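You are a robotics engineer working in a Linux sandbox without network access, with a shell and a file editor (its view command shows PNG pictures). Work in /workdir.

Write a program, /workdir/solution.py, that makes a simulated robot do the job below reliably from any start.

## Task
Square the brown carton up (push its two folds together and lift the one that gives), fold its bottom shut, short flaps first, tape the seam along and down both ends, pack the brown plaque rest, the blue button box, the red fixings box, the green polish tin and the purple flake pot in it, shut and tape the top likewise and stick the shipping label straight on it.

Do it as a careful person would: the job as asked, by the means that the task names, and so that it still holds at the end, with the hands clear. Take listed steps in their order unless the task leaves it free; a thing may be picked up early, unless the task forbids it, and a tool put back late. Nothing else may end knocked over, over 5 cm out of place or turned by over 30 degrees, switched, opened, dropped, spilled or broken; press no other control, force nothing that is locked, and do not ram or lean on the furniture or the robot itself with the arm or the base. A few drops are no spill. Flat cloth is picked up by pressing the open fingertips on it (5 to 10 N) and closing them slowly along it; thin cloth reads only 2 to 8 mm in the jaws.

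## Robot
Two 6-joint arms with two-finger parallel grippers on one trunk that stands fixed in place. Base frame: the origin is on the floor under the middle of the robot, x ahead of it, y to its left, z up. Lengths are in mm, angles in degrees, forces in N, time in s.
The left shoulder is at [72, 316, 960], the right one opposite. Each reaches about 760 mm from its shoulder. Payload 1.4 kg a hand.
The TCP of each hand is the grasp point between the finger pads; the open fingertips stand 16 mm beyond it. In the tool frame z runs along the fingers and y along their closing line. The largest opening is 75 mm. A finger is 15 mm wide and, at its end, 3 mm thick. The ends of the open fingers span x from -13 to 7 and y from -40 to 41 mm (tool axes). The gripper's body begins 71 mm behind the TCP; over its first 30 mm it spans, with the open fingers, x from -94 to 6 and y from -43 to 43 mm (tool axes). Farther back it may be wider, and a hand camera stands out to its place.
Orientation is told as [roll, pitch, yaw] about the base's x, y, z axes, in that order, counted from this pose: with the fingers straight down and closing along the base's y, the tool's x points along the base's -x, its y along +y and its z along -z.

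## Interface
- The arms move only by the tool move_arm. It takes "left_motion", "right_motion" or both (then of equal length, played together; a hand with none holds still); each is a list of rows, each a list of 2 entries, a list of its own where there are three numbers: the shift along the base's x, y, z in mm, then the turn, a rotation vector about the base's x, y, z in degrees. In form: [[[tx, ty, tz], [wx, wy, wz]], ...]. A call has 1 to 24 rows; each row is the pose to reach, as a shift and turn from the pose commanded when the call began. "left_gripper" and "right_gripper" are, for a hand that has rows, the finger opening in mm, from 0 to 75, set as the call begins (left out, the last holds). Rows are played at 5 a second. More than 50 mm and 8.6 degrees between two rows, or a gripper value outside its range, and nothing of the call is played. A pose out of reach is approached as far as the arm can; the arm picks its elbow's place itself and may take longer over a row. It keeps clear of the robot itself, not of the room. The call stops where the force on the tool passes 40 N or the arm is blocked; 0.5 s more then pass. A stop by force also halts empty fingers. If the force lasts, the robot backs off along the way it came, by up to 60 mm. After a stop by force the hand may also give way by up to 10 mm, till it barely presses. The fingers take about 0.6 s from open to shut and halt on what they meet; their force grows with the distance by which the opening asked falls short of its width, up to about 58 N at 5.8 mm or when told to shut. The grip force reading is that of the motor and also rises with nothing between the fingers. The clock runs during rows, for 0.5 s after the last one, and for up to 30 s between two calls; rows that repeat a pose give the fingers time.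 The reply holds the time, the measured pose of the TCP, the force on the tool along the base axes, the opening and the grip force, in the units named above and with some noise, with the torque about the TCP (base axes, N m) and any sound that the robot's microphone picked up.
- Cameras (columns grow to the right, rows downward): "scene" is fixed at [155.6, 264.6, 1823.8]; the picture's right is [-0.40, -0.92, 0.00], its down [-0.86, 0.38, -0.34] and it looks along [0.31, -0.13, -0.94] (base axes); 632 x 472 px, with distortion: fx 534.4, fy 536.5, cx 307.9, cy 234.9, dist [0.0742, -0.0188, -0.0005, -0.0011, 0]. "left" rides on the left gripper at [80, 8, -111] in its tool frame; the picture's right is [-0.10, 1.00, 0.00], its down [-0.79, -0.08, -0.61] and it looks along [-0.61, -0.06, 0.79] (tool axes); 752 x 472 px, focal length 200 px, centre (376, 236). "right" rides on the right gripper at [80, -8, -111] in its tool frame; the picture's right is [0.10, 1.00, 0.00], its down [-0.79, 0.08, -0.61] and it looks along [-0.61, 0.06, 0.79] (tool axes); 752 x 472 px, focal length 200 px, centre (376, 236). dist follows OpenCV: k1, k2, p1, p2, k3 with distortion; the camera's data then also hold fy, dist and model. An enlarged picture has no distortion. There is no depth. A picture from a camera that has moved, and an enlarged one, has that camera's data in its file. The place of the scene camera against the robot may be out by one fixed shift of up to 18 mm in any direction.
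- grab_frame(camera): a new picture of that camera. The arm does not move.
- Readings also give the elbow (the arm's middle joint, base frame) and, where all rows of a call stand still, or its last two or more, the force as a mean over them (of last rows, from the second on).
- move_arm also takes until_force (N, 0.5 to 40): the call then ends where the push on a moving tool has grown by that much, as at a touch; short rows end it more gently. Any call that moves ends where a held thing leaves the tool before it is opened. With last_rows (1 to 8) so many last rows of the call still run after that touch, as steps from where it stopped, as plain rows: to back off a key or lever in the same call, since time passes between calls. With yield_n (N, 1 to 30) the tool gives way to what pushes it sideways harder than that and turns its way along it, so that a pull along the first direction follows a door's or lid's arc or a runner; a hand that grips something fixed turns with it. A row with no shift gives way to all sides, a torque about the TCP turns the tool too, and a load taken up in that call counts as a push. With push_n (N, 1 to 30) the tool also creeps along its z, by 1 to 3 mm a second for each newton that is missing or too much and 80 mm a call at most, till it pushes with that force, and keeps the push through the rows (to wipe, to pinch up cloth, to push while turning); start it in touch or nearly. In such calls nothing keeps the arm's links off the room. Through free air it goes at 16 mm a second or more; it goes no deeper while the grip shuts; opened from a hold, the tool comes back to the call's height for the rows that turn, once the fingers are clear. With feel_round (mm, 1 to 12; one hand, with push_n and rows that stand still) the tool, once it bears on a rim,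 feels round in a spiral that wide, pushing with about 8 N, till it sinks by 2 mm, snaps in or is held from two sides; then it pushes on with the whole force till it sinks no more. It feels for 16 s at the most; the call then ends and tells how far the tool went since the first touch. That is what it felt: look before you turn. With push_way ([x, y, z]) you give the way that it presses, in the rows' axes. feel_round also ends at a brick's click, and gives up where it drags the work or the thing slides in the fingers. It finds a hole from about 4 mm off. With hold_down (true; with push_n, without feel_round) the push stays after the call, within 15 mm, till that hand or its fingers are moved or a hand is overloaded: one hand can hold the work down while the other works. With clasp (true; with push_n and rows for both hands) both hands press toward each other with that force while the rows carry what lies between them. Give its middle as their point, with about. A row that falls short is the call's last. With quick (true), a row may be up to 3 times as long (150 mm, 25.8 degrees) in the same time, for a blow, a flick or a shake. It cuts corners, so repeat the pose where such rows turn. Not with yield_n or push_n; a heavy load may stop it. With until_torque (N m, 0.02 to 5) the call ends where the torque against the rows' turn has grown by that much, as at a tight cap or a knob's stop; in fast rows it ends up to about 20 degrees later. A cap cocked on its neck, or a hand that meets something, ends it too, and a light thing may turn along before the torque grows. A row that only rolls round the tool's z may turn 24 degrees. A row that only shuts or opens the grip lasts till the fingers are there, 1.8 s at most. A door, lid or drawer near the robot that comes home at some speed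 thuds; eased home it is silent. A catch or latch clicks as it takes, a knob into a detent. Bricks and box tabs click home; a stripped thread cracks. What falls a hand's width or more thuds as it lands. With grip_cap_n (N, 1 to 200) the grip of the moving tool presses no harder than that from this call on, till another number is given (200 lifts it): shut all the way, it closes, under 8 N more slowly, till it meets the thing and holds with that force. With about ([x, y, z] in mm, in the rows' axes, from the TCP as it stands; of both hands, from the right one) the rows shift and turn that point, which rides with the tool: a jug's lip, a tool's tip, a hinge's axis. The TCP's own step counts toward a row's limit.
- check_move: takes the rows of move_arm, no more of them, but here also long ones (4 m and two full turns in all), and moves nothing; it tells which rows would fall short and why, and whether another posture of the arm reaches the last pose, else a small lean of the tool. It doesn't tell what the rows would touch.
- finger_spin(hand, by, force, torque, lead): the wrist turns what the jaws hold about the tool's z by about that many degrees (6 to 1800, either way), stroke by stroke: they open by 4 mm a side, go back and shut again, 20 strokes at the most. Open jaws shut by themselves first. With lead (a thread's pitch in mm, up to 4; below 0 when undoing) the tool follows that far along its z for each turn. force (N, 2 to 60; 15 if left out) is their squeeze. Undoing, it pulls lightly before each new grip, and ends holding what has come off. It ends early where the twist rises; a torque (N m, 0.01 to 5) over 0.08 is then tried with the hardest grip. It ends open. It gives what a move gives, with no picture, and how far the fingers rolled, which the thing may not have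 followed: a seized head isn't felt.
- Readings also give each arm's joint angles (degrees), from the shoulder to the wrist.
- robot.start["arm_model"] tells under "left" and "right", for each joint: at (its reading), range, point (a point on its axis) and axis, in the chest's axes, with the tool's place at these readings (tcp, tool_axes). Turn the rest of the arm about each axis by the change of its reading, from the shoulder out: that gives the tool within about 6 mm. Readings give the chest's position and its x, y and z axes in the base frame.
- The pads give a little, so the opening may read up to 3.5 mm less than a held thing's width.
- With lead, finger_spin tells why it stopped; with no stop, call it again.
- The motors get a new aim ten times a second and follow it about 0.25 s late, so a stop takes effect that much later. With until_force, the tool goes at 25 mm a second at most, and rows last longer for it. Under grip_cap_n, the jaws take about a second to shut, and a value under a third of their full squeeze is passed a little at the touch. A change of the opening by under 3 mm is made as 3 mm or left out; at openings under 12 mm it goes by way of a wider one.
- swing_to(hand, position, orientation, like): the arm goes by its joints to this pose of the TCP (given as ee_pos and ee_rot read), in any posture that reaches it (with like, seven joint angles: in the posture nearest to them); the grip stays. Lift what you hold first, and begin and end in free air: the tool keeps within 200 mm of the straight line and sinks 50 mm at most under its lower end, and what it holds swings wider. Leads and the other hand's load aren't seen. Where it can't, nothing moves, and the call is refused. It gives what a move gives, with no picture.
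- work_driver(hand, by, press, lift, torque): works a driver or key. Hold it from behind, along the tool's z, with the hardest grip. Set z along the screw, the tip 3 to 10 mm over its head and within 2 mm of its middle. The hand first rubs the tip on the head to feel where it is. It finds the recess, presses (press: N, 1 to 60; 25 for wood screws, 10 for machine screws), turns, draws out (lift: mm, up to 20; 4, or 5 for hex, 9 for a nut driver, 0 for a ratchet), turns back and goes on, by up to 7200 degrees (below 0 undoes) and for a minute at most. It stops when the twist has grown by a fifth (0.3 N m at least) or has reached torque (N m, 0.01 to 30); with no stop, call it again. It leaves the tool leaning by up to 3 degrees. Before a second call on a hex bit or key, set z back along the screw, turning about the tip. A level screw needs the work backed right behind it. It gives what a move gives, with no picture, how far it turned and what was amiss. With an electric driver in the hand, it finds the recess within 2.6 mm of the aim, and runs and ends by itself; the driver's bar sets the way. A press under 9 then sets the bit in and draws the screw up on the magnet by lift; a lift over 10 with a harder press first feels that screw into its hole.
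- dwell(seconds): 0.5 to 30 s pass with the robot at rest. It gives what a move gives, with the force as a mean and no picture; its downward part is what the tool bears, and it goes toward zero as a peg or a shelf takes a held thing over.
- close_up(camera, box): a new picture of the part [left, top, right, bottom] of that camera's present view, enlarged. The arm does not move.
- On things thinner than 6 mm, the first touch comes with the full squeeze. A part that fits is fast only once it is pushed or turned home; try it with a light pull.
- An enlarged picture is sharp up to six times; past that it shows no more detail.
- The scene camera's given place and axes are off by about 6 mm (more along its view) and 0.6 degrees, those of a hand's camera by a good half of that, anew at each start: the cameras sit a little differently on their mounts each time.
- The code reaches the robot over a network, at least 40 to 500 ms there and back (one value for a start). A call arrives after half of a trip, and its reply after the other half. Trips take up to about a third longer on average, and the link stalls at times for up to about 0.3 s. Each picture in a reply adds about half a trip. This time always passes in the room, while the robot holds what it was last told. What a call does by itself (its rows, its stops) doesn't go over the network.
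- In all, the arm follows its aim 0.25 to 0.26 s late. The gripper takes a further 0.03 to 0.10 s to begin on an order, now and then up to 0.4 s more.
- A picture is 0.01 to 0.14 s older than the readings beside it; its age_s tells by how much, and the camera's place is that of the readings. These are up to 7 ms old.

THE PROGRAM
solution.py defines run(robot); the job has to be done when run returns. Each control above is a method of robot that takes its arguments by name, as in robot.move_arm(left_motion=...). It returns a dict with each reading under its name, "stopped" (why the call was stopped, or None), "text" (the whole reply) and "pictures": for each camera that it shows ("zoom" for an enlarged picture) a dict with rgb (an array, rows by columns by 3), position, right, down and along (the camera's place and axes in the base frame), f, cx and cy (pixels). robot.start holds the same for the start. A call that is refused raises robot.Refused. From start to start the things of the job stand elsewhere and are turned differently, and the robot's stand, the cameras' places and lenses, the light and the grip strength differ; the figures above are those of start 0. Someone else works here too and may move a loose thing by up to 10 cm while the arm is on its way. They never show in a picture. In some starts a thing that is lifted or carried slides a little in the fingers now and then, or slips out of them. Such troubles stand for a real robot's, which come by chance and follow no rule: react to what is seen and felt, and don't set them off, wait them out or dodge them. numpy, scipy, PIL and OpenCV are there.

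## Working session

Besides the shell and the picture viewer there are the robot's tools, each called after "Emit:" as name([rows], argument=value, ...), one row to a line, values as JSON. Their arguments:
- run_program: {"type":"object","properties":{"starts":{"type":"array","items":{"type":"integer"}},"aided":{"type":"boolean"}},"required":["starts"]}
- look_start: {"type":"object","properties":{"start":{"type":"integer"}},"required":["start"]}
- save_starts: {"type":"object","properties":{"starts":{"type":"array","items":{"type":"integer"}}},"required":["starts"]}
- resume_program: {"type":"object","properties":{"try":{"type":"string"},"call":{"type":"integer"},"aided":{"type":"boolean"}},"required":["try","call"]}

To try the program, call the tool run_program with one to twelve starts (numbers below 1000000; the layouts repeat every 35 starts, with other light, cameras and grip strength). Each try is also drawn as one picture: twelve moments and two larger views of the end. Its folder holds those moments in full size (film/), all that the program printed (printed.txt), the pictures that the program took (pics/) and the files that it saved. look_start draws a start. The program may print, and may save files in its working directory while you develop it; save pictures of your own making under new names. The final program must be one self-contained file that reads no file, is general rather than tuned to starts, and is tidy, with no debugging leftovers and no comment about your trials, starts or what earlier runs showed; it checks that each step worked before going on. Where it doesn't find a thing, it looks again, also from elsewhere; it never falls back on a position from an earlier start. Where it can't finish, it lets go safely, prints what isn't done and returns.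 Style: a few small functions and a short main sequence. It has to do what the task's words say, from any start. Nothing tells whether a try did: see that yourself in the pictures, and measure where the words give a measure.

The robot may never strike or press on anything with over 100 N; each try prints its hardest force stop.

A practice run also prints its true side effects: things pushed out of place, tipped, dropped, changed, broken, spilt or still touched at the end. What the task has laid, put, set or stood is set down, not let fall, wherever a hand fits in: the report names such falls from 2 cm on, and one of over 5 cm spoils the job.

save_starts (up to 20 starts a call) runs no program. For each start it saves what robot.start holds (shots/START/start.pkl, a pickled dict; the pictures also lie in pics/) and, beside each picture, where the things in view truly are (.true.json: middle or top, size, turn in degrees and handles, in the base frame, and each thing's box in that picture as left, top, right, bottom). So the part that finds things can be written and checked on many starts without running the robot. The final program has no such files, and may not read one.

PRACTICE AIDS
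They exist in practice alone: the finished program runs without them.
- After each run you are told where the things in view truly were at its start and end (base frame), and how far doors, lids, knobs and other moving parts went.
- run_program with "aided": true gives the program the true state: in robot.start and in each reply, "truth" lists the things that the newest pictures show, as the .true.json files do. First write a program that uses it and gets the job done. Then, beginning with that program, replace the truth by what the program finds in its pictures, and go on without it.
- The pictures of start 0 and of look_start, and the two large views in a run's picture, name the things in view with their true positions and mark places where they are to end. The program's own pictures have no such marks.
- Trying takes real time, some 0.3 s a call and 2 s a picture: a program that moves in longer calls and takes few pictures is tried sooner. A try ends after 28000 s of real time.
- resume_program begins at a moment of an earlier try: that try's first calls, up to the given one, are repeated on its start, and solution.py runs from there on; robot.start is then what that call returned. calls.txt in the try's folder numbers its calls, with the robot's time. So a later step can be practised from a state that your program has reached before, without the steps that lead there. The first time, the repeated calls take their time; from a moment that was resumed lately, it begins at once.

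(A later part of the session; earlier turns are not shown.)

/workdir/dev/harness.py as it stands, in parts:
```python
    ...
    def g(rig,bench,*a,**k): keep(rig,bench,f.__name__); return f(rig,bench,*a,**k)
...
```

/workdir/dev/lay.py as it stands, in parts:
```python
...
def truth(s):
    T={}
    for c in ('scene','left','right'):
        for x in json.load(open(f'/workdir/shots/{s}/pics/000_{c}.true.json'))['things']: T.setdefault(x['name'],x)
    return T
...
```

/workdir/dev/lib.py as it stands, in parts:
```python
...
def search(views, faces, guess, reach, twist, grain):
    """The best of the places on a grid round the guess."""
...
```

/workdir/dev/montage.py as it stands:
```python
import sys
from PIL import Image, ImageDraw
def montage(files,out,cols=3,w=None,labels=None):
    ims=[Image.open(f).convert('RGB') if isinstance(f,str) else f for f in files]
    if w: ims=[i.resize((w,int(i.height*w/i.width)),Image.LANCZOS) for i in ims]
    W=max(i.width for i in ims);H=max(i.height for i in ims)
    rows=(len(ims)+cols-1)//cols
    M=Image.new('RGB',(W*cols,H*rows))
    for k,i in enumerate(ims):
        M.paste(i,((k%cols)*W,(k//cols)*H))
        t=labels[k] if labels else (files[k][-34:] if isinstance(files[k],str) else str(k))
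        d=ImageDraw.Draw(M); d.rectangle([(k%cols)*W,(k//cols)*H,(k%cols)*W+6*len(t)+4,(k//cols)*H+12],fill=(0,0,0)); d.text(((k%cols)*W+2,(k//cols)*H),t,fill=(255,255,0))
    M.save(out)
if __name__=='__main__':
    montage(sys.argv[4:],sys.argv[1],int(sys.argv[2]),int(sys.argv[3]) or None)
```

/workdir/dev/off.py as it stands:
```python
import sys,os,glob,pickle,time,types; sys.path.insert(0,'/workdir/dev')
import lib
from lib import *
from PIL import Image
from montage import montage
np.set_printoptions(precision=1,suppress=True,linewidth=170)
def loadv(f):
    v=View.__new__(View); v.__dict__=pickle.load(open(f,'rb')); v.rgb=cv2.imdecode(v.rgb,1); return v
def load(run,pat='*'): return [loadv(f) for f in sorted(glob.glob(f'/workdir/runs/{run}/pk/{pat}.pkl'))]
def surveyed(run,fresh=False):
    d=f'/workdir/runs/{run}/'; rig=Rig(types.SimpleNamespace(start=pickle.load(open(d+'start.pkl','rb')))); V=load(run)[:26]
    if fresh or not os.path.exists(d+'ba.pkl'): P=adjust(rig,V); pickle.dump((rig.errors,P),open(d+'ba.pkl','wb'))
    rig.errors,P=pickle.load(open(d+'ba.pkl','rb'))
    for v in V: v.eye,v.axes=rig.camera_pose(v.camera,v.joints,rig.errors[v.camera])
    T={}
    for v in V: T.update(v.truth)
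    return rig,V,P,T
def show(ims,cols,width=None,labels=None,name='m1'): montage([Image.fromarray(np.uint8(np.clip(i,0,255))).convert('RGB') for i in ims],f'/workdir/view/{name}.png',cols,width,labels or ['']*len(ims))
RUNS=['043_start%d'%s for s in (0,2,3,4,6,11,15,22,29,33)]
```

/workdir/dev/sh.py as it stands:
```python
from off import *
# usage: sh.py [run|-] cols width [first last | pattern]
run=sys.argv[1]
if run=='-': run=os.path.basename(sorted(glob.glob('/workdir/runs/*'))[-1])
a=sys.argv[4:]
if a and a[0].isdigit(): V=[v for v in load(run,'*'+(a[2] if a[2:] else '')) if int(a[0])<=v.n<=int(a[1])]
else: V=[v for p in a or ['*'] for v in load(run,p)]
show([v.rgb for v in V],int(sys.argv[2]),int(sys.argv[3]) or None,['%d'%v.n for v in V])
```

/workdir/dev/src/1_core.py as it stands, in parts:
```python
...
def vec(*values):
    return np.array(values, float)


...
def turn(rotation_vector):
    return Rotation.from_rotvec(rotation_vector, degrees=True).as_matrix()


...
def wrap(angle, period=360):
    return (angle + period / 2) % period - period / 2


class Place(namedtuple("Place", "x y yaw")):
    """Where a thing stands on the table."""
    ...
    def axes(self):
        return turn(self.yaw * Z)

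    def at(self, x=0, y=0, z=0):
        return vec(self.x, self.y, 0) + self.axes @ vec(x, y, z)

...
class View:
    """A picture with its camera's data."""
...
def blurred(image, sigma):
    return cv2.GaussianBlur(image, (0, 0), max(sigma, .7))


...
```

Emit:
resume_program(try="073_start32", call=130, aided=true)

```text
start 32: the program ran to its end; ended at 407 s after 105 calls; force stops 0; side effects: none; picture: runs/074_start32/film.png
truly, at the start (base frame, mm): brown carton middle [477.0, 125.0, 742.0], turned -90.0 degrees; brown plaque rest middle [462.0, 581.0, 767.0], turned 34.0 degrees; brown carton inside top [432.0, 125.0, 828.0], turned -90.0 degrees; blue button box middle [560.0, 357.0, 769.0], turned 34.0 degrees; red fixings box middle [582.0, 475.0, 770.0], turned 34.0 degrees; green polish tin middle [471.0, 497.0, 766.0], turned 34.0 degrees; purple flake pot middle [494.0, 419.0, 774.0], turned 34.0 degrees; shipping label middle [457.0, -417.0, 830.0], turned -90.0 degrees; label feeder middle [483.0, -417.0, 792.0], turned -90.0 degrees; packing board middle [502.0, -345.0, 747.0], turned -90.0 degrees; red tape gun middle [500.0, -260.0, 784.0], turned 0.0 degrees; brown carton right bottom flap middle [387.0, -80.0, 745.0], turned to -0.0 degrees (shut 90.0, open 0.0); brown carton back bottom flap middle [383.0, -45.0, 752.0], turned to 0.0 degrees (shut 90.0, open 0.0); brown carton right wall middle [477.0, -80.0, 745.0], turned to 2.0 degrees (shut 90.0, open 0.0); brown carton back wall middle [477.0, -45.0, 752.0], turned to 178.0 degrees (shut 90.0, open 0.0); order board middle [527.0, 468.0, 747.0], turned 34.0 degrees
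truly, at the end (base frame, mm): brown carton middle [323.0, 53.0, 876.0], turned -88.0 degrees; brown plaque rest middle [462.0, 581.0, 767.0], turned 34.0 degrees; brown carton inside top [410.0, 56.0, 921.0], turned -88.0 degrees; blue button box middle [560.0, 357.0, 769.0], turned 34.0 degrees; red fixings box middle [582.0, 475.0, 770.0], turned 34.0 degrees; green polish tin middle [471.0, 497.0, 766.0], turned 34.0 degrees; purple flake pot middle [494.0, 419.0, 774.0], turned 34.0 degrees; shipping label middle [457.0, -417.0, 830.0], turned -90.0 degrees; brown carton left bottom flap middle [407.0, 133.0, 923.0], turned to 90.0 degrees (shut 90.0, open 0.0); brown carton left wall middle [406.0, 176.0, 876.0], turned to 88.9 degrees (shut 90.0, open 0.0); brown carton front bottom flap middle [367.0, 54.0, 927.0], turned to 90.3 degrees (shut 90.0, open 0.0); brown carton right bottom flap middle [414.0, -24.0, 923.0], turned to 90.0 degrees (shut 90.0, open 0.0); brown carton right wall middle [415.0, -67.0, 876.0], turned to 88.9 degrees (shut 90.0, open 0.0); brown carton back bottom flap middle [454.0, 55.0, 927.0], turned to 90.1 degrees (shut 90.0, open 0.0); brown carton left top flap middle [406.0, 176.0, 787.0], turned to 1.0 degrees (shut 90.0, open 0.0); brown carton back wall middle [497.0, 57.0, 876.0], turned to 91.1 degrees (shut 90.0, open 0.0)
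truly, parts that move: brown carton right bottom flap turns from 90 (shut) to 0 (open) degrees: -0 at the start, -0 to 147.2 on the way, 90 at the end; brown carton back bottom flap turns from 90 (shut) to 0 (open) degrees: 0 at the start, 0 to 90.4 on the way, 90.1 at the end; brown carton right wall turns from 90 (shut) to 0 (open) degrees: 2 at the start, 2 to 135 on the way, 88.9 at the end; brown carton back wall turns from 90 (shut) to 0 (open) degrees: 178 at the start, 45 to 178 on the way, 91.1 at the end; brown carton left wall turns from 90 (shut) to 0 (open) degrees: 2 at the start, 2 to 135 on the way, 88.9 at the end; brown carton left bottom flap turns from 90 (shut) to 0 (open) degrees: 0 at the start, 0 to 143.9 on the way, 90 at the end; brown carton left top flap turns from 90 (shut) to 0 (open) degrees: 0 at the start, 0 to 1.3 on the way, 1 at the end; brown carton front bottom flap turns from 90 (shut) to 0 (open) degrees: 0 at the start, 0 to 90.4 on the way, 90.3 at the end
```

```bash
cd /workdir; ./G 074_start32 139 215 200 | grep -v snap\ [0-9] | sed 's/ t[0-9]* run_tape:[0-9]*//; s/ w[0-9]*//g' | cut -c1-110; grep TAPED runs/074_start32/log.txt; cd dev; python sh.py 074_start32 6 260 '15[3579]*' '16[13579]*' '17[13579]*' '18[1357]*'
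```

```text
 HANDLE 139 10280 0.13 91
 . 140 r [600 -85 241] e[0 -73 11] F[-4 1 -6]
 . 142 r [595 -14 237] e[-5 -2 7] F[-1 0 -4]
 . 144 l [439 -59 186] e[-1 -5 -6] F[-1 2 16] r [597 -13 183] e[-1 0 61] F[2 -1 -3]
 . 146 l [440 -58 186] e[0 -5 -6] F[-3 1 16] r [596 -15 130] e[-1 -2 8] F[-1 0 -3]
 . 148 l [444 -54 188] e[4 0 -4] F[-6 -5 15] r [581 -13 122] e[0 4 -58] F[8 3 -3]
 . 150 l [444 -53 187] e[4 1 -5] F[-6 -4 14] r [582 -17 132] e[1 -1 -48] F[11 3 -3]
 . 152 l [444 -53 187] e[4 1 -5] F[-6 -3 15] r [580 -19 148] e[-1 -2 -32] F[14 3 -4]
 NOTE 154 ['heard: rip']
 . 154 l [444 -53 187] e[3 1 -5] F[-6 -3 14] r [577 -19 167] e[-3 -2 -13] F[10 0 -5]
 . 156 l [444 -53 187] e[3 1 -5] F[-6 -3 14] r [577 -19 172] e[-3 -3 -8] F[12 2 -4]
 . 158 l [439 -57 186] e[-2 -4 -6] F[-1 2 16] r [585 -22 194] e[87 12 -8] F[7 -1 -2]
 . 160 l [439 -57 186] e[-1 -3 -6] F[1 2 16] r [569 -24 212] e[72 10 10] F[6 -1 -3]
 NOTE 162 ['heard: rip']
 . 162 l [439 -57 186] e[-1 -3 -6] F[0 2 16] r [547 -25 208] e[50 9 6] F[2 -2 3]
 NOTE 164 ['heard: rip']
 . 164 l [439 -58 186] e[-1 -4 -6] F[0 2 16] r [539 -27 204] e[41 7 2] F[4 0 6]
 . 166 l [439 -58 186] e[-1 -4 -6] F[0 3 16] r [524 -35 204] e[26 -1 2] F[5 -2 6]
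 NOTE 168 ['heard: rip']
 . 168 l [439 -24 216] e[11 -27 24] F[4 -1 -1]
 . 170 l [426 2 187] e[-2 -1 -5] F[-1 3 17]
 . 172 l [426 1 187] e[-2 -2 -5] F[0 2 16] r [475 -38 203] e[163 34 27] F[2 0 7]
 . 174 l [426 1 187] e[-2 -2 -5] F[0 1 17] r [436 -46 205] e[125 26 29] F[2 0 7]
 NOTE 176 ['heard: snap']
 . 176 l [426 0 187] e[-2 -2 -5] F[0 2 17] r [398 -54 205] e[87 18 29] F[3 0 6]
 . 178 l [426 0 187] e[-2 -2 -5] F[0 2 17] r [363 -62 206] e[51 10 30] F[2 1 6]
 . 180 l [426 0 187] e[-2 -2 -5] F[0 2 16] r [333 -68 213] e[21 4 37] F[2 0 -1]
 . 182 l [426 0 187] e[-2 -3 -5] F[0 2 17] r [309 -73 189] e[-2 -1 13] F[-2 0 -4]
 . 184 l [426 0 187] e[-2 -3 -5] F[0 2 16] r [308 -74 174] e[-3 -2 -2] F[0 0 -2]
 . 186 l [422 -6 183] e[-6 -9 -9] F[8 6 18] r [319 -76 171] e[3 -5 11] F[-6 -3 -1]
 . 188 l [422 -6 183] e[-7 -9 -9] F[8 5 18] r [319 -76 164] e[3 -4 4] F[-8 -3 -2]
 . 190 l [422 -6 183] e[-7 -9 -9] F[7 5 18] r [319 -76 144] e[3 -5 14] F[-7 -2 -2]
 . 192 l [423 -6 184] e[-6 -9 -8] F[6 4 17] r [324 -73 140] e[8 -1 10] F[-8 0 -5]
 . 194 l [423 -6 183] e[-6 -9 -9] F[7 4 16] r [319 -60 153] e[3 11 23] F[-11 -1 -1]
 . 196 l [427 -1 187] e[-1 -4 -5] F[-2 0 14] r [298 -76 157] e[3 0 -63] F[1 0 -5]
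 . 198 l [427 -1 187] e[-1 -4 -5] F[-1 0 16] r [295 -78 206] e[0 -3 -14] F[1 1 -7]
 . 200 l [427 -1 187] e[-1 -4 -5] F[0 1 15] r [296 -78 219] e[2 -2 -1] F[0 0 -6]
 . 202 r [437 -114 234] e[-155 112 -1] F[-2 2 -6]
 . 204 r [556 -207 233] e[-35 19 -2] F[-4 2 -5]
 . 206 r [587 -229 236] e[-5 -3 1] F[-2 1 -6]
 . 208 l [437 72 257] e[9 -31 -15] F[-1 -1 -1]
 . 210 l [433 103 270] e[5 0 -2] F[-1 -1 -1]
False
== 211 t362 real 437 lay_gun_down
 . 212 t366 put_back:366 r [497 -286 251] e[-1 4 7] F[-5 -1 -7]
 . 213 t370 put_back:367 r [436 -294 53] e[1 0 7] F[0 1 -1]
 . 214 t371 put_back:369 r [435 -295 46] e[0 -1 2] F[-3 1 3]
 . 215 t374 put_back:370 r [435 -295 46] e[0 -1 2] F[-1 0 0]
  TAPED 221 False
```

View /workdir/view/m1.png

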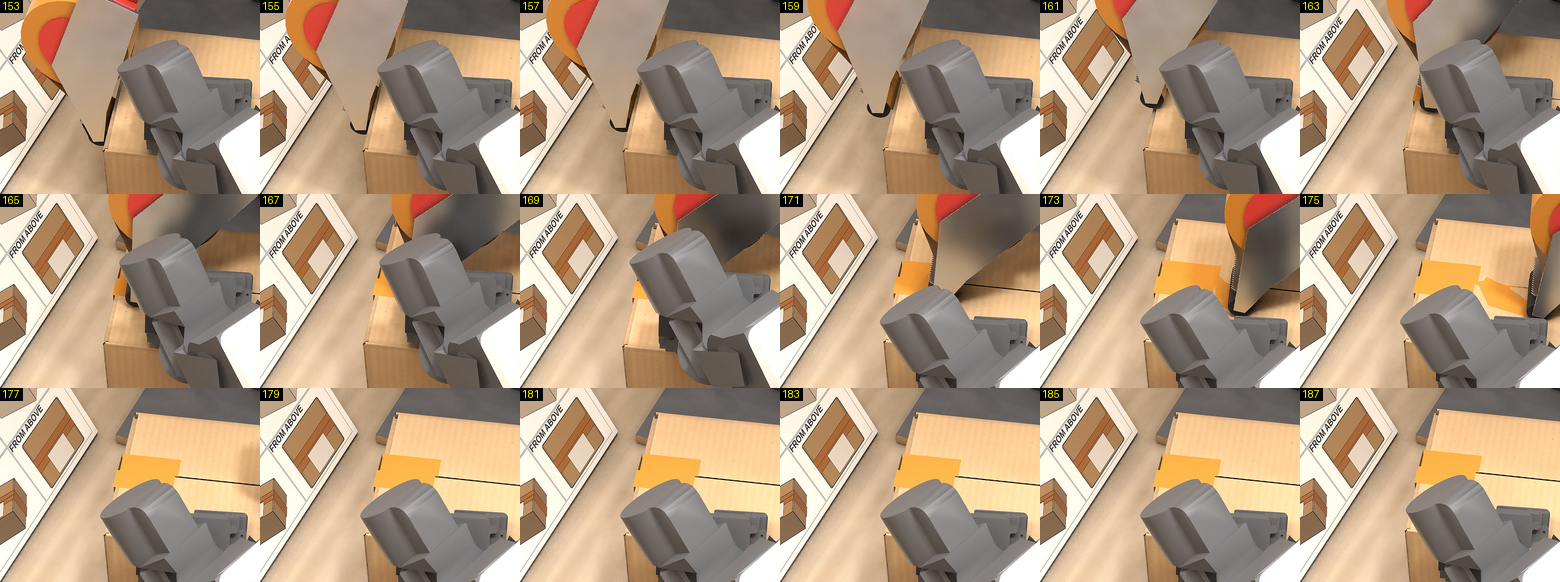

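```bash
cd /workdir/dev; python - <<'E'
from off import *
v=load('074_start32','173_*')[0]
for n in ('red tape gun','front bottom flap'): print(v.truth[n])
v=load('073_start32','135_*')[0]; print(v.truth['red tape gun'])
E
cat gun.py | head -40
```

```text
{'name': 'red tape gun', 'centre': [406.0, -34.0, 1073.0], 'size': [307.0, 125.0, 58.0], 'yaw': 20.0, 'tilt': 93, 'foot_top_z': [922.0, 1224.0], 'handles': [[331.0, -61.0, 1124.0]]}
{'name': 'brown carton front bottom flap', 'centre': [434.0, 10.0, 927.0], 'handles': [[481.0, -14.0, 926.0]], 'moves': 'turns', 'axis': [0.96, 0.27, 0.0], 'pivot': [423.0, 51.0, 927.0], 'now': 90.4, 'shut_open': [90.0, 0.0]}
{'name': 'red tape gun', 'centre': [501.0, -259.0, 784.0], 'size': [307.0, 125.0, 58.0], 'yaw': 0.0, 'tilt': 0, 'foot_top_z': [755.0, 813.0], 'handles': [[407.0, -276.0, 784.0]]}
from off import *
import re
def ctx(run):
    d=pickle.load(open(f'/workdir/runs/{run}/state_40.pkl','rb'))[0]
    eye,frame=d['mount']['right']; e=d['errors']['right']; return eye+e[6:9],turn(e[9:])@frame,e
def attempts(run):
    t=open(f'/workdir/runs/{run}/log.txt').read(); return [[int(n) for n in re.findall(r'GUN (\d+)',p)] for p in re.split(r'== \d+ .*take_gun',t)[1:]]
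def meas(v,eye,frame):
    v.eye,v.axes=ZERO,GUN_HAND@frame; eye=GUN_HAND@eye
    A=np.arange(-.5,.8,.01); fan=np.array([vec(a,0,-1) for a in A])
    rgb=sample(v.rgb,v.pixels(fan[:,None]+np.linspace(-.2,.45,261)[:,None]*Y)).astype(float)
    red=rgb[...,0]>1.9*rgb[...,1]; w=red.sum(1)/400
    if (w>.12).sum()<15: return None,rgb
    i=np.argmax(w>.12); k=np.arange(i+20,len(A)); 
    if len(k)<5: return None,rgb
    c=np.polyfit(A[k],w[k]/21.5,1)   # 1/depth = c0*a+c1 : line c0*x+c1*d=1
    return (A[i],1/np.hypot(*c),np.degrees(np.arctan2(c[0],c[1])),*eye[[0,2]]),rgb
if __name__=='__main__':
  for s in sys.argv[2:]:
    run=sys.argv[1]+'_start'+s; eye,frame,e=ctx(run)
    for N in attempts(run)[:3]:
        out=''
        for j in (0,1,2,5,9,12):
            if j>=len(N): break
            v=load(run,'%03d_*'%N[j])[0]; m,_=meas(v,eye,frame); tcp,tool=forward('right',v.joints+e[:6]+sag('right',v.joints)); g=tool@GUN_HAND.T
            out+=' | '+('%.2f %.0f %+.1f'%m[:3] if m else 'none')+(' sl%.0f'%np.degrees(np.arcsin(-g[2,0])) if j==9 else '')
        print(s,N[:1],(GUN_HAND@eye)[[0,2]].round(),out)
```

```bash
cd /workdir/dev; cat > ro.py <<'E'
"""ro.py RUNPREFIX: true roller position in the true seam frame (x along, y across, z above top), gun heading and roll"""
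from off import *
def gun_pose(g):
    c,h=vec(*g['centre']),vec(*g['handles'][0])
    def R(p): return turn(p[0]*Z)@turn(p[1]*Y)@turn(p[2]*X)
    f=lambda p:np.r_[R(p)@vec(94,17,0)-(c-h),1.5*(p[0]-g['yaw']),1.5*(np.degrees(np.arccos(R(p)[2,2]))-g['tilt'])]
    p=least_squares(f,[g['yaw'],50,90]).x; return c+R(p)@vec(141.5,-47,0),R(p)
def seam_of(T):
    for a in ('bottom','top'):
        f,b=T.get('front %s flap'%a),T.get('back %s flap'%a)
        if f and b and f['centre'][2]>800 and f['now']>80: ax=vec(*f['axis']); return Place(*((vec(*f['centre'])+b['centre'])/2)[:2],wrap(np.degrees(np.arctan2(ax[1],ax[0])),180)),f['centre'][2]+2
if __name__=='__main__':
  for d in sorted(glob.glob(f'/workdir/runs/{sys.argv[1]}*')):
    out=[]; S=None
    for f in sorted(glob.glob(d+'/pk/*.pkl')):
        T=pickle.load(open(f,'rb'))['truth']; g=T.get('red tape gun'); S=seam_of(T) or S
        if g and S and 70<g['tilt']<110 and 'handles' in g:
            p,R=gun_pose(g); q=(p-S[0].at(z=S[1]))@S[0].axes; n=S[0].axes.T@R[:,2]
            if abs(q[1])<60 and (len(sys.argv)>2 or abs(q[0])<100 and q[2]<25): out.append('%s:%d,%d,%d h%d r%d'%(f.split('/')[-1][:3],*q,np.degrees(n[0]),np.degrees(n[2])))
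    print(d.split('/')[-1],' | '.join(out))
E
python ro.py 074 all; python ro.py 070
```

```text
074_start32 141:139,-54,45 h-5 r-3 | 143:150,14,41 h0 r-3 | 145:152,14,-13 h-1 r-4 | 147:153,13,-65 h-4 r-4 | 149:146,13,-74 h-4 r-4 | 151:145,7,-64 h-2 r-2 | 153:143,6,-49 h-3 r-2 | 155:140,7,-30 h-2 r-3 | 157:139,7,-26 h-2 r-3 | 159:139,8,-4 h-2 r-2 | 161:127,9,13 h0 r-2 | 163:106,11,14 h1 r-2 | 165:99,11,14 h1 r-3 | 167:86,4,13 h1 r0 | 169:82,5,13 h1 r-1 | 171:77,13,12 h2 r-2 | 173:34,17,13 h1 r-2 | 175:-2,18,15 h2 r-2 | 177:-41,21,14 h2 r-1 | 179:-77,21,15 h2 r-2 | 181:-113,21,14 h2 r-1 | 183:-137,21,-10 h1 r-2 | 185:-138,21,-26 h1 r-2 | 187:-132,26,-28 h1 r-2 | 189:-133,27,-37 h1 r-2 | 191:-132,25,-56 h1 r-2 | 193:-132,28,-65 h1 r-3 | 195:-137,42,-47 h2 r-6 | 197:-154,23,-46 h0 r-3 | 199:-150,22,-3 h1 r-2 | 201:-150,20,9 h0 r-2 | 203:-19,-46,28 h-5 r0
070_start0 153:67,1,13 h0 r0 | 155:66,4,13 h0 r0 | 374:64,0,14 h0 r0 | 376:64,0,14 h0 r0
070_start1 146:67,2,13 h0 r-1 | 148:66,5,13 h0 r-1 | 377:62,2,13 h0 r0 | 379:63,3,13 h0 r0 | 430:62,5,14 h1 r-1 | 432:62,5,13 h1 r-1 | 483:61,2,13 h0 r0 | 485:63,3,13 h0 r0
070_start10 140:64,3,14 h0 r0 | 142:65,4,14 h0 r0 | 389:61,3,13 h0 r0 | 391:60,3,13 h0 r0
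070_start11 
070_start13 158:69,0,13 h0 r0 | 160:68,1,13 h0 r0 | 378:63,-1,12 h0 r0 | 380:63,-1,12 h0 r0 | 431:64,4,14 h0 r0 | 433:64,3,14 h0 r-1 | 484:65,6,14 h0 r-1 | 486:65,5,14 h0 r0
070_start14 192:67,0,13 h0 r0 | 194:65,3,13 h0 r0
070_start19 147:68,1,13 h-1 r0 | 149:65,5,12 h0 r0
070_start2 
070_start3 133:70,1,14 h0 r0 | 135:68,4,14 h0 r0 | 436:79,4,14 h-1 r1 | 438:75,5,14 h0 r1 | 502:74,12,14 h0 r0 | 504:71,12,13 h0 r0 | 561:74,11,13 h0 r0 | 563:74,10,13 h0 r0
070_start33 166:68,-2,12 h0 r0 | 168:69,0,14 h0 r0 | 411:63,0,14 h1 r0 | 413:63,0,14 h1 r0 | 464:60,1,14 h0 r-1 | 466:61,0,13 h0 r0 | 524:60,3,13 h1 r-1 | 526:59,1,13 h0 r0 | 577:61,4,13 h1 r-1 | 579:62,2,13 h0 r0
070_start5 132:71,0,13 h0 r0 | 134:69,2,13 h0 r0 | 339:64,0,14 h1 r0 | 341:64,0,14 h1 r0
070_start7 153:69,2,14 h0 r0 | 155:67,7,13 h0 r0 | 381:63,1,14 h0 r0 | 383:63,1,13 h0 r0
```

```bash
cd /workdir/dev; python - <<'E'
from off import *
ims=[load(r,'%03d_*'%n)[0].rgb[:400,176:576] for r,N in (('073_start32',(135,137,139)),('073_start30',(141,143,145))) for n in N]
show(ims,3,480)
E
```

```text
(no output)
```

View /workdir/view/m1.png

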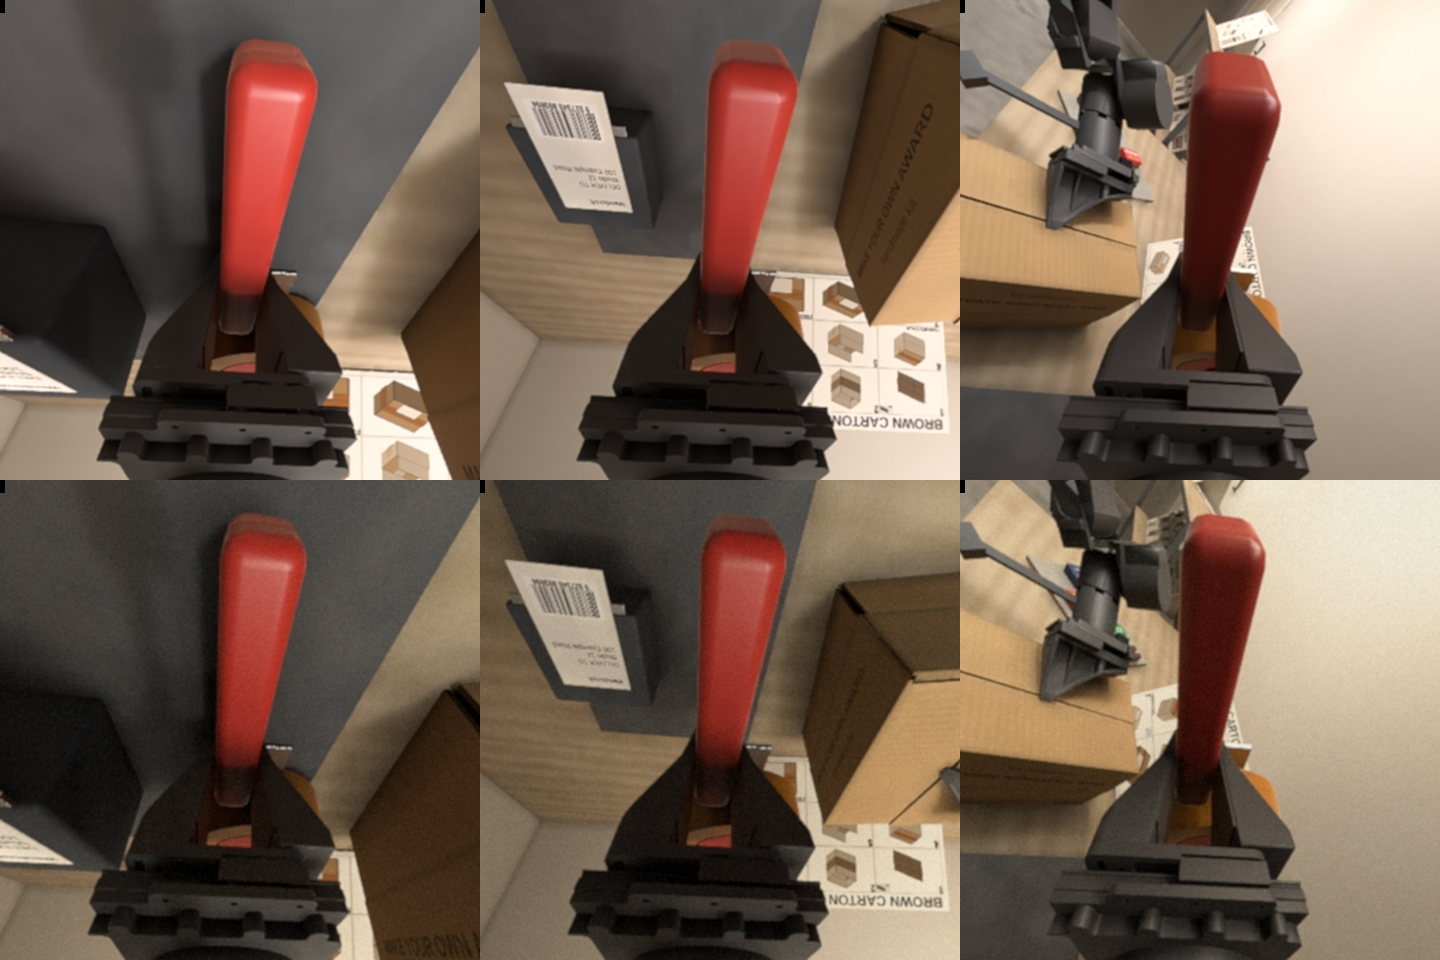

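```bash
cd /workdir/dev; cat > hb.py <<'E'
from off import *
import re
def groups():
    G=[]
    for d in sorted(glob.glob('/workdir/runs/07[23]_*')):
        run=d.split('/')[-1]; g=None; last=''
        for l in open(d+'/log.txt'):
            m=re.match(r'  HANDLE (\d+)',l)
            if m:
                z=int(re.search(r' r \[(.*?)\]',last)[1].split()[2])
                if z<100: g=[]; G.append((run[1:3]+'_'+run[9:]+':'+m[1],g))
                g.append(load(run,'%03d_*'%int(m[1]))[0].rgb)
            elif ' r [' in l: last=l
    return G
G=groups()
def mask(rgb,t,k,blur):
    r,g,b=blurred(np.float32(rgb[:215,250:500]),blur).transpose(2,0,1)
    m=cv2.morphologyEx(np.uint8(.6*r+b>t*g+k),cv2.MORPH_OPEN,np.ones((9,9)))
    blobs=cv2.findContours(m,cv2.RETR_EXTERNAL,cv2.CHAIN_APPROX_SIMPLE)[0]
    return cv2.fillConvexPoly(np.zeros(r.shape),cv2.convexHull(max(blobs,key=cv2.contourArea)),1)>0
if __name__=='__main__':
  for t,k,blur in ((2,0,.7),(1.8,0,1),(1.7,5,1),(1.7,10,1),(1.6,15,1),(1.6,25,1),(1.75,5,1)):
    R=[]
    for n,g in G:
        M=[mask(i,t,k,blur) for i in g]; R+=[((m^M[0]).sum()/M[0].sum(),n+'+%d'%(j+1)) for j,m in enumerate(M[1:])]
    R.sort(reverse=True); print(t,k,len(R),'med %.3f'%np.median([r[0] for r in R]),*['%s=%.2f'%(n,x) for x,n in R[:9]])
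E
python hb.py
```

```text
2 0 112 med 0.061 72_18:440+1=0.71 73_25:135+2=0.37 73_25:135+1=0.22 73_31:384+2=0.18 73_31:338+2=0.18 73_31:134+2=0.16 73_28:346+2=0.16 73_32:135+2=0.15 73_30:233+2=0.15
1.8 0 112 med 0.077 72_18:440+1=0.71 73_25:135+2=0.26 73_25:135+1=0.20 73_32:135+2=0.18 73_28:346+2=0.15 73_28:142+2=0.15 73_30:180+2=0.13 73_30:233+2=0.13 73_26:142+2=0.12
1.7 5 112 med 0.060 72_18:440+1=0.71 73_25:135+2=0.21 73_25:135+1=0.19 73_32:135+2=0.17 73_28:346+2=0.14 73_28:142+2=0.13 73_24:127+1=0.11 73_31:384+2=0.11 73_30:180+2=0.10
1.7 10 112 med 0.064 72_18:440+1=0.72 73_25:135+2=0.28 73_25:135+1=0.19 73_32:135+2=0.17 73_28:346+2=0.15 73_28:142+2=0.14 73_30:141+2=0.14 73_30:233+2=0.13 73_30:180+2=0.13
1.6 15 112 med 0.059 72_18:440+1=0.73 73_25:135+2=0.32 73_28:142+2=0.19 73_25:135+1=0.18 73_32:135+2=0.17 73_28:346+2=0.16 73_26:142+2=0.14 73_30:141+2=0.13 73_30:180+2=0.13
1.6 25 112 med 0.040 73_28:142+2=0.95 73_28:346+2=0.91 73_23:345+2=0.90 73_26:142+2=0.89 73_26:341+2=0.88 73_31:338+2=0.87 73_31:134+2=0.86 73_30:180+2=0.86 73_23:141+2=0.79
1.75 5 112 med 0.067 72_18:440+1=0.72 73_25:135+2=0.28 73_25:135+1=0.19 73_32:135+2=0.17 73_28:346+2=0.15 73_28:142+2=0.14 73_30:180+2=0.13 73_30:233+2=0.12 73_30:141+2=0.11
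```

```bash
cd /workdir/dev; python ro.py 070 all | python -c "
import sys,re
for l in sys.stdin:
    n=l.split()[0][9:]; P=[(int(a),int(b),int(c),int(d)) for a,b,c,d in re.findall(r'(\d+):(-?\d+),(-?\d+),(-?\d+)',l)]; row=[]; last=0
    for p in P+[(9999,0,0,0)]:
        if p[0]>last+12 and row: print(n.rjust(2),' '.join('%4d,%3d,%3d|'%r[1:] for r in row[:9])); row=[]
        row.append(p); last=p[0]
"; python - <<'E'
from off import *
for n in (141,153,165,173,181,189): 
    T=load('074_start32','%03d_*'%n)[0].truth; print(n,[(T[k]['centre'],T[k]['axis']) for k in ('front bottom flap','back bottom flap') if k in T])
E
grep SEE ../runs/073_start32/log.txt | cut -c1-130
```

```text
 0  155, -1, 43|  152, -1,-53|  139, -5,-19|   67,  1, 13|   66,  4, 13| -142,  8,  4| -142,  8,-20| -130, 12,-43| -137, 18,-50|
 0  156,  0, 47|  149,  0,-50|  138, -2,-21|   64,  0, 14|   64,  0, 14| -141, -1,  4| -140,  0,-16| -131,  0,-48| -139,  8,-50|
 1  149,  0, 37|  147, -2,-55|  139, -4,-19|   67,  2, 13|   66,  5, 13| -143,  7, -4| -144,  7,-22| -133,  8,-49| -137, 18,-49|
 1  151,  0, 46|  145,  0,-52|  138, -2,-20|   62,  2, 13|   63,  3, 13| -141,  3,  4| -140,  2,-22| -133,  1,-51| -136, 14,-49|
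 1  153,  2, 46|  142,  1,-51|  141, -2,-20|   62,  5, 14|   62,  5, 13| -139,  3, -4| -140,  3,-23| -131,  3,-51| -139, 14,-49|
 1  154, -1, 45|  141, -1,-54|  140, -4,-21|   61,  2, 13|   63,  3, 13| -138,  4,  4| -141,  2,-24| -131,  3,-49| -136, 14,-49|
10  150,  1, 47|  153,  0,-55|  140, -3,-21|   64,  3, 14|   65,  4, 14| -143,  7,  3| -140,  9,-12| -131,  8,-37| -138, 13,-51|
10  153,  2, 48|  145,  0,-58|  140,  0,-19|   61,  3, 13|   60,  3, 13| -142,  4,  6| -143,  1,-22| -133,  0,-46| -139, 10,-50|
13  156, -3, 45|  148,  0,-60|  139, -5,-20|   69,  0, 13|   68,  1, 13| -139,  8, -4| -140,  9,-21| -132, 12,-48| -138, 19,-52|
13  158,  0, 53|  151, -2,-48|  140, -4,-18|   63, -1, 12|   63, -1, 12| -142,  4, -4| -143,  2,-24| -133,  4,-51| -137, 17,-50|
13  153,  0, 48|  152,  0,-49|  140, -2,-19|   64,  4, 14|   64,  3, 14| -142,  1,  3| -142,  2,-22| -131,  6,-51| -136, 17,-49|
13  157,  0, 47|  152,  0,-51|  138, -1,-16|   65,  6, 14|   65,  5, 14| -141,  0, -5| -140,  0,-22| -133,  0,-53| -138, 12,-49|
14  155,  3, 30|  141,  3,-52|  140, -2,-17|   67,  0, 13|   65,  3, 13| -146,  7, -6| -144,  6,-20| -132,  8,-46| -137, 15,-51|
19  150,  4, 49|  144,  3,-48|  138, -2, -9|   68,  1, 13|   65,  5, 12| -142, 12,  8| -141, 12,-13| -133, 16,-38| -137, 20,-50|
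 3  155,  4, 45|  147,  1,-52|  139, -3,-20|   70,  1, 14|   68,  4, 14| -138,  9, -9| -137, 10,-24| -134, 13,-56| -137, 26,-49|
 3  153, 16, 42|  149, 14,-54|  139, 11,-17|   79,  4, 14|   75,  5, 14| -139, 13,  2| -137, 13,-22| -133, 12,-52| -137, 23,-50|
 3  156, 15, 45|  147, 14,-53|  138, 11,-25|   74, 12, 14|   71, 12, 13| -139, 14,  3| -140, 15,-27| -133, 14,-56| -136, 23,-49|
 3  156, 20, 44|  148, 18,-54|  137, 14,-26|   74, 11, 13|   74, 10, 13| -137, 15, -6| -138, 15,-25| -132, 13,-54| -137, 22,-49|
33  153, -5, 46|  149, -2,-55|  139,-10,-18|   68, -2, 12|   69,  0, 14| -141,  5, -7| -140,  7,-22| -133,  9,-51| -136, 18,-51|
33  155, -1, 49|  152, -2,-49|  138, -6,-20|   63,  0, 14|   63,  0, 14| -141, -2,  4| -141, -2,-20| -132,  1,-50| -137, 10,-49|
33  154, -4, 48|  150, -4,-48|  139, -6,-20|   60,  1, 14|   61,  0, 13| -143,  0, -5| -140,  0,-20| -131,  1,-48| -136, 11,-49|
33  156, -1, 47|  151, -1,-47|  138, -4,-20|   60,  3, 13|   59,  1, 13| -141,  0,  5| -141,  0,-21| -133,  1,-51| -139, 12,-49|
33  156, -3, 48|  151, -3,-49|  138, -4,-20|   61,  4, 13|   62,  2, 13| -140,  0,  4| -141,  0,-23| -131,  0,-51| -137, 12,-49|
 5  148,  7, 41|  151,  3,-50|  138,  0,-19|   71,  0, 13|   69,  2, 13| -136,  8,  0| -140,  8,-19| -132, 10,-47| -137, 20,-50|
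 5  156, -1, 51|  153, -1,-48|  138, -4,-10|   64,  0, 14|   64,  0, 14| -142,  0, -1| -141, -1,-20| -132, -3,-47| -137,  5,-50|
 7  152,  1, 61|  147,  3,-49|  139, -3,-17|   69,  2, 14|   67,  7, 13| -143, 12, -1| -141, 13,-16| -133, 12,-44| -136, 20,-51|
 7  160, -1, 55|  150, -1,-48|  139, -4,-18|   63,  1, 14|   63,  1, 13| -141,  0, -2| -140,  0,-18| -133,  1,-51| -138, 12,-48|
141 [([434.0, 11.0, 928.0], [0.96, 0.27, 0.0]), ([454.0, -74.0, 927.0], [-0.96, -0.27, 0.0])]
153 [([433.0, 14.0, 928.0], [0.96, 0.27, 0.0]), ([453.0, -71.0, 927.0], [-0.96, -0.27, 0.0])]
165 [([433.0, 13.0, 927.0], [0.96, 0.27, 0.0]), ([453.0, -72.0, 927.0], [-0.96, -0.27, 0.0])]
173 [([434.0, 10.0, 927.0], [0.96, 0.27, 0.0]), ([454.0, -75.0, 927.0], [-0.96, -0.27, 0.0])]
181 [([434.0, 9.0, 927.0], [0.96, 0.27, 0.0]), ([454.0, -76.0, 927.0], [-0.96, -0.27, 0.0])]
189 [([436.0, 3.0, 926.0], [0.96, 0.27, 0.0]), ([456.0, -82.0, 926.0], [-0.96, -0.27, 0.0])]
SEE 44 t73 carton 2 [480.9 105.6  -2.1] off [-4.  -1.7  0.9] s0.92 cpu1 yaw -90 tilt 0 
SEE 51 t86 carton 2 [435.4 109.2  -3.6] off [25.4 -2.3 -3.6] s0.91 cpu1 true [426  42 747] yaw -92 tilt 0 rw2
SEE 58 t97 carton 2 [426.3 110.9  -2.4] off [16.3 -0.6 -2.4] s0.82 cpu1 true [420  43 747] yaw -91 tilt 0 rw2
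SEE 68 t117 carton 18 [428.  114.3  -3.5] off [ 1.6  3.5 -1.1] s0.67 cpu4 true [419  47 770] yaw -91 tilt 0 rw17
SEE 79 t148 carton 90 [411.3 -12.7  -2. ] off [ -3.7 -14.1  -2. ] s0.76 cpu9 true [407   3 828] yaw -89 tilt 0 rw91
SEE 91 t183 carton True [416.2  38.9   0.6] off [ 1.2 -0.6  0.6] s0.72 cpu1 true [410  54 876] yaw -87 tilt 90 lt1 rw89
SEE 98 t196 carton 0 [423.    3.6   0.8] off [8.  2.2 0.8] s0.70 cpu1 true [416  18 876] yaw -86 tilt 90 lt1 rw91
SEE 106 t230 carton 88 [416.2   4.2   1.4] off [-6.8  0.6  0.6] s0.83 cpu5 true [413  19 876] yaw -86 tilt 90 lb87 lt1 rb89 rw90
SEE 113 t248 carton 0 [421.2  -4.1 -46.3] off [ 6.2 -5.5 -1.3] s0.70 cpu1 true [414  12 876] yaw -134 tilt 90 lb87 rb89 rw91
SEE 120 t261 carton 0 [447.2 -45.6 -77.7] off [ 2.2 -0.6  3.3] s0.66 cpu1 true [442 -29 876] yaw -165 tilt 90 lb87 rb89 rw88
SEE 130 t287 carton 90 [448.4 -44.  -78.3] off [ 1.2  1.6 -0.6] s0.82 cpu1 true [443 -31 876] yaw -165 tilt 90 bb90 fb88 ft-2 lb90
SEE 132 t292 tape gun at rest [ 488.6 -279.5   -3.1] off [-2.   0.7  1.3] s1.82 cpu1
SEE 160 t353 carton 0 [329.1  40.2 -90.4] off [-119.3   84.2  -12.1] s0.17 cpu2 true [283 -28 876] yaw -179 tilt 90 bb90 bt-1 fb90
SEE 164 t357 carton 50 [286.8 -39.8 -92.5] off [-161.6    4.2  -14.2] s0.35 cpu5 true [283 -28 876] yaw -179 tilt 90 bb90 bt-1 fb9
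SEE 168 t365 carton 78 [291.  -30.6 -86.4] off [-157.4   13.5   -8.1] s0.37 cpu19 true [283 -28 876] yaw -179 tilt 90 bb90 bt-1 fb
```

```bash
cd /workdir/dev; python - <<'E'
from hb import *
def widths(rgb):
    r,g,b=blurred(np.float32(rgb[:215,250:500]),.7).transpose(2,0,1); red=r-1.55*g+.55*b
    m=mask(rgb,2,0,.7); out=[]
    for row,k in zip(red,m):
        c=np.flatnonzero(k)
        if len(c)<30: out.append(0); continue
        a,z=c[0],c[-1]; out.append(z-a-11+np.clip(row[max(a-4,0):a+6]/row[a+3:a+6].mean(),0,1).sum()+np.clip(row[z-5:z+5]/row[z-5:z-2].mean(),0,1).sum())
    return np.array(out),m
R=[]
for n,g in G:
    W=[widths(i) for i in g]
    F=[(np.sort(m.sum(1))[-12:].mean(),np.sort(w)[-12:].mean(),m[90:190].sum()/100,(m.sum(1)>.9*m.sum(1).max()).argmax(),np.flatnonzero(m.any(0))[-1]) for w,m in W]
    R+=[(n+'+%d'%(j+1),vec(*f)-F[0]) for j,f in enumerate(F[1:])]
A=np.array([r[1] for r in R]); print(np.percentile(A,(5,50,95),axis=0))
for k in range(5): print(k,*['%s=%.1f'%(R[i][0],A[i,k]) for i in np.argsort(-abs(A[:,k]))[:9]])
E
```

```text
[[-5.  -0.9 -6.6 -2.  -2. ]
 [-1.7 -0.3 -3.1  0.  -1. ]
 [-0.6  1.1 -2.   5.4  0. ]]
0 73_28:346+2=-6.8 73_28:142+2=-6.0 73_31:338+2=-5.9 73_31:384+2=-5.7 73_30:430+2=-5.2 73_22:145+2=-5.0 73_26:142+2=-5.0 73_31:134+2=-4.8 73_30:233+2=-4.8
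1 73_25:135+2=5.0 73_25:135+1=4.5 72_18:440+1=3.5 73_28:346+1=-2.1 73_28:346+2=-1.7 73_32:135+2=1.6 73_28:142+1=-1.6 73_27:340+2=1.3 73_23:141+2=1.2
2 72_18:440+1=-31.7 73_28:346+2=-7.4 73_28:142+2=-7.2 73_31:384+2=-7.1 73_30:233+2=-6.9 73_30:141+2=-6.7 73_30:180+2=-6.6 73_31:338+2=-6.4 73_25:135+1=6.1
3 72_18:440+1=74.0 73_25:135+2=60.0 73_25:135+1=19.0 73_32:135+2=14.0 73_28:142+2=9.0 73_28:346+2=6.0 73_30:180+2=5.0 73_22:145+2=4.0 73_24:317+2=4.0
4 72_18:440+1=-10.0 73_25:135+1=4.0 73_28:346+2=-3.0 73_28:142+2=-3.0 73_31:338+2=-3.0 72_15:401+1=-2.0 72_16:517+1=-2.0 72_16:480+1=-2.0 72_17:419+1=-2.0
```

```bash
cd /workdir/dev; python - <<'E'
from hb import *
def E(rgb):
    v=View.__new__(View); v.rgb=rgb[:150,300:500]; return v.edges
R=[]
for n,g in G:
    t=E(g[0])[15:-15,15:-15]
    for j,i in enumerate(g[1:]):
        c=cv2.matchTemplate(E(i),t,cv2.TM_CCORR)/(t*t).sum(); _,m,_,p=cv2.minMaxLoc(c); R.append((n+'+%d'%(j+1),p[0]-15,p[1]-15,m,c[15,15]))
print(*['%s %d,%d %.2f %.2f|'%r for r in sorted(R,key=lambda r:r[4])[:14]])
print(*['%s %d,%d %.2f %.2f|'%r for r in sorted(R,key=lambda r:-abs(r[1])-abs(r[2]))[:10]])
E
```

```text
72_18:440+1 -14,5 0.13 0.06| 73_32:135+2 3,11 0.41 0.14| 73_25:135+2 4,9 0.29 0.17| 73_25:135+1 4,9 0.31 0.18| 73_26:142+2 1,1 0.47 0.43| 73_28:142+2 -1,1 0.45 0.43| 73_28:346+2 -1,1 0.46 0.43| 73_29:325+2 -1,1 0.48 0.44| 73_23:345+2 -1,1 0.47 0.45| 73_26:341+2 0,1 0.46 0.45| 73_30:430+2 0,1 0.47 0.46| 73_31:338+2 0,1 0.46 0.46| 73_21:345+2 0,1 0.47 0.46| 73_21:141+2 0,1 0.47 0.47|
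72_18:440+1 -14,5 0.13 0.06| 73_32:135+2 3,11 0.41 0.14| 73_25:135+1 4,9 0.31 0.18| 73_25:135+2 4,9 0.29 0.17| 72_16:517+1 -1,2 0.61 0.51| 72_18:496+1 -1,2 0.71 0.56| 72_8:375+1 -2,1 0.77 0.63| 72_15:401+1 -1,1 0.76 0.69| 72_15:438+1 -1,1 0.76 0.68| 72_16:329+1 -1,1 0.78 0.70|
```

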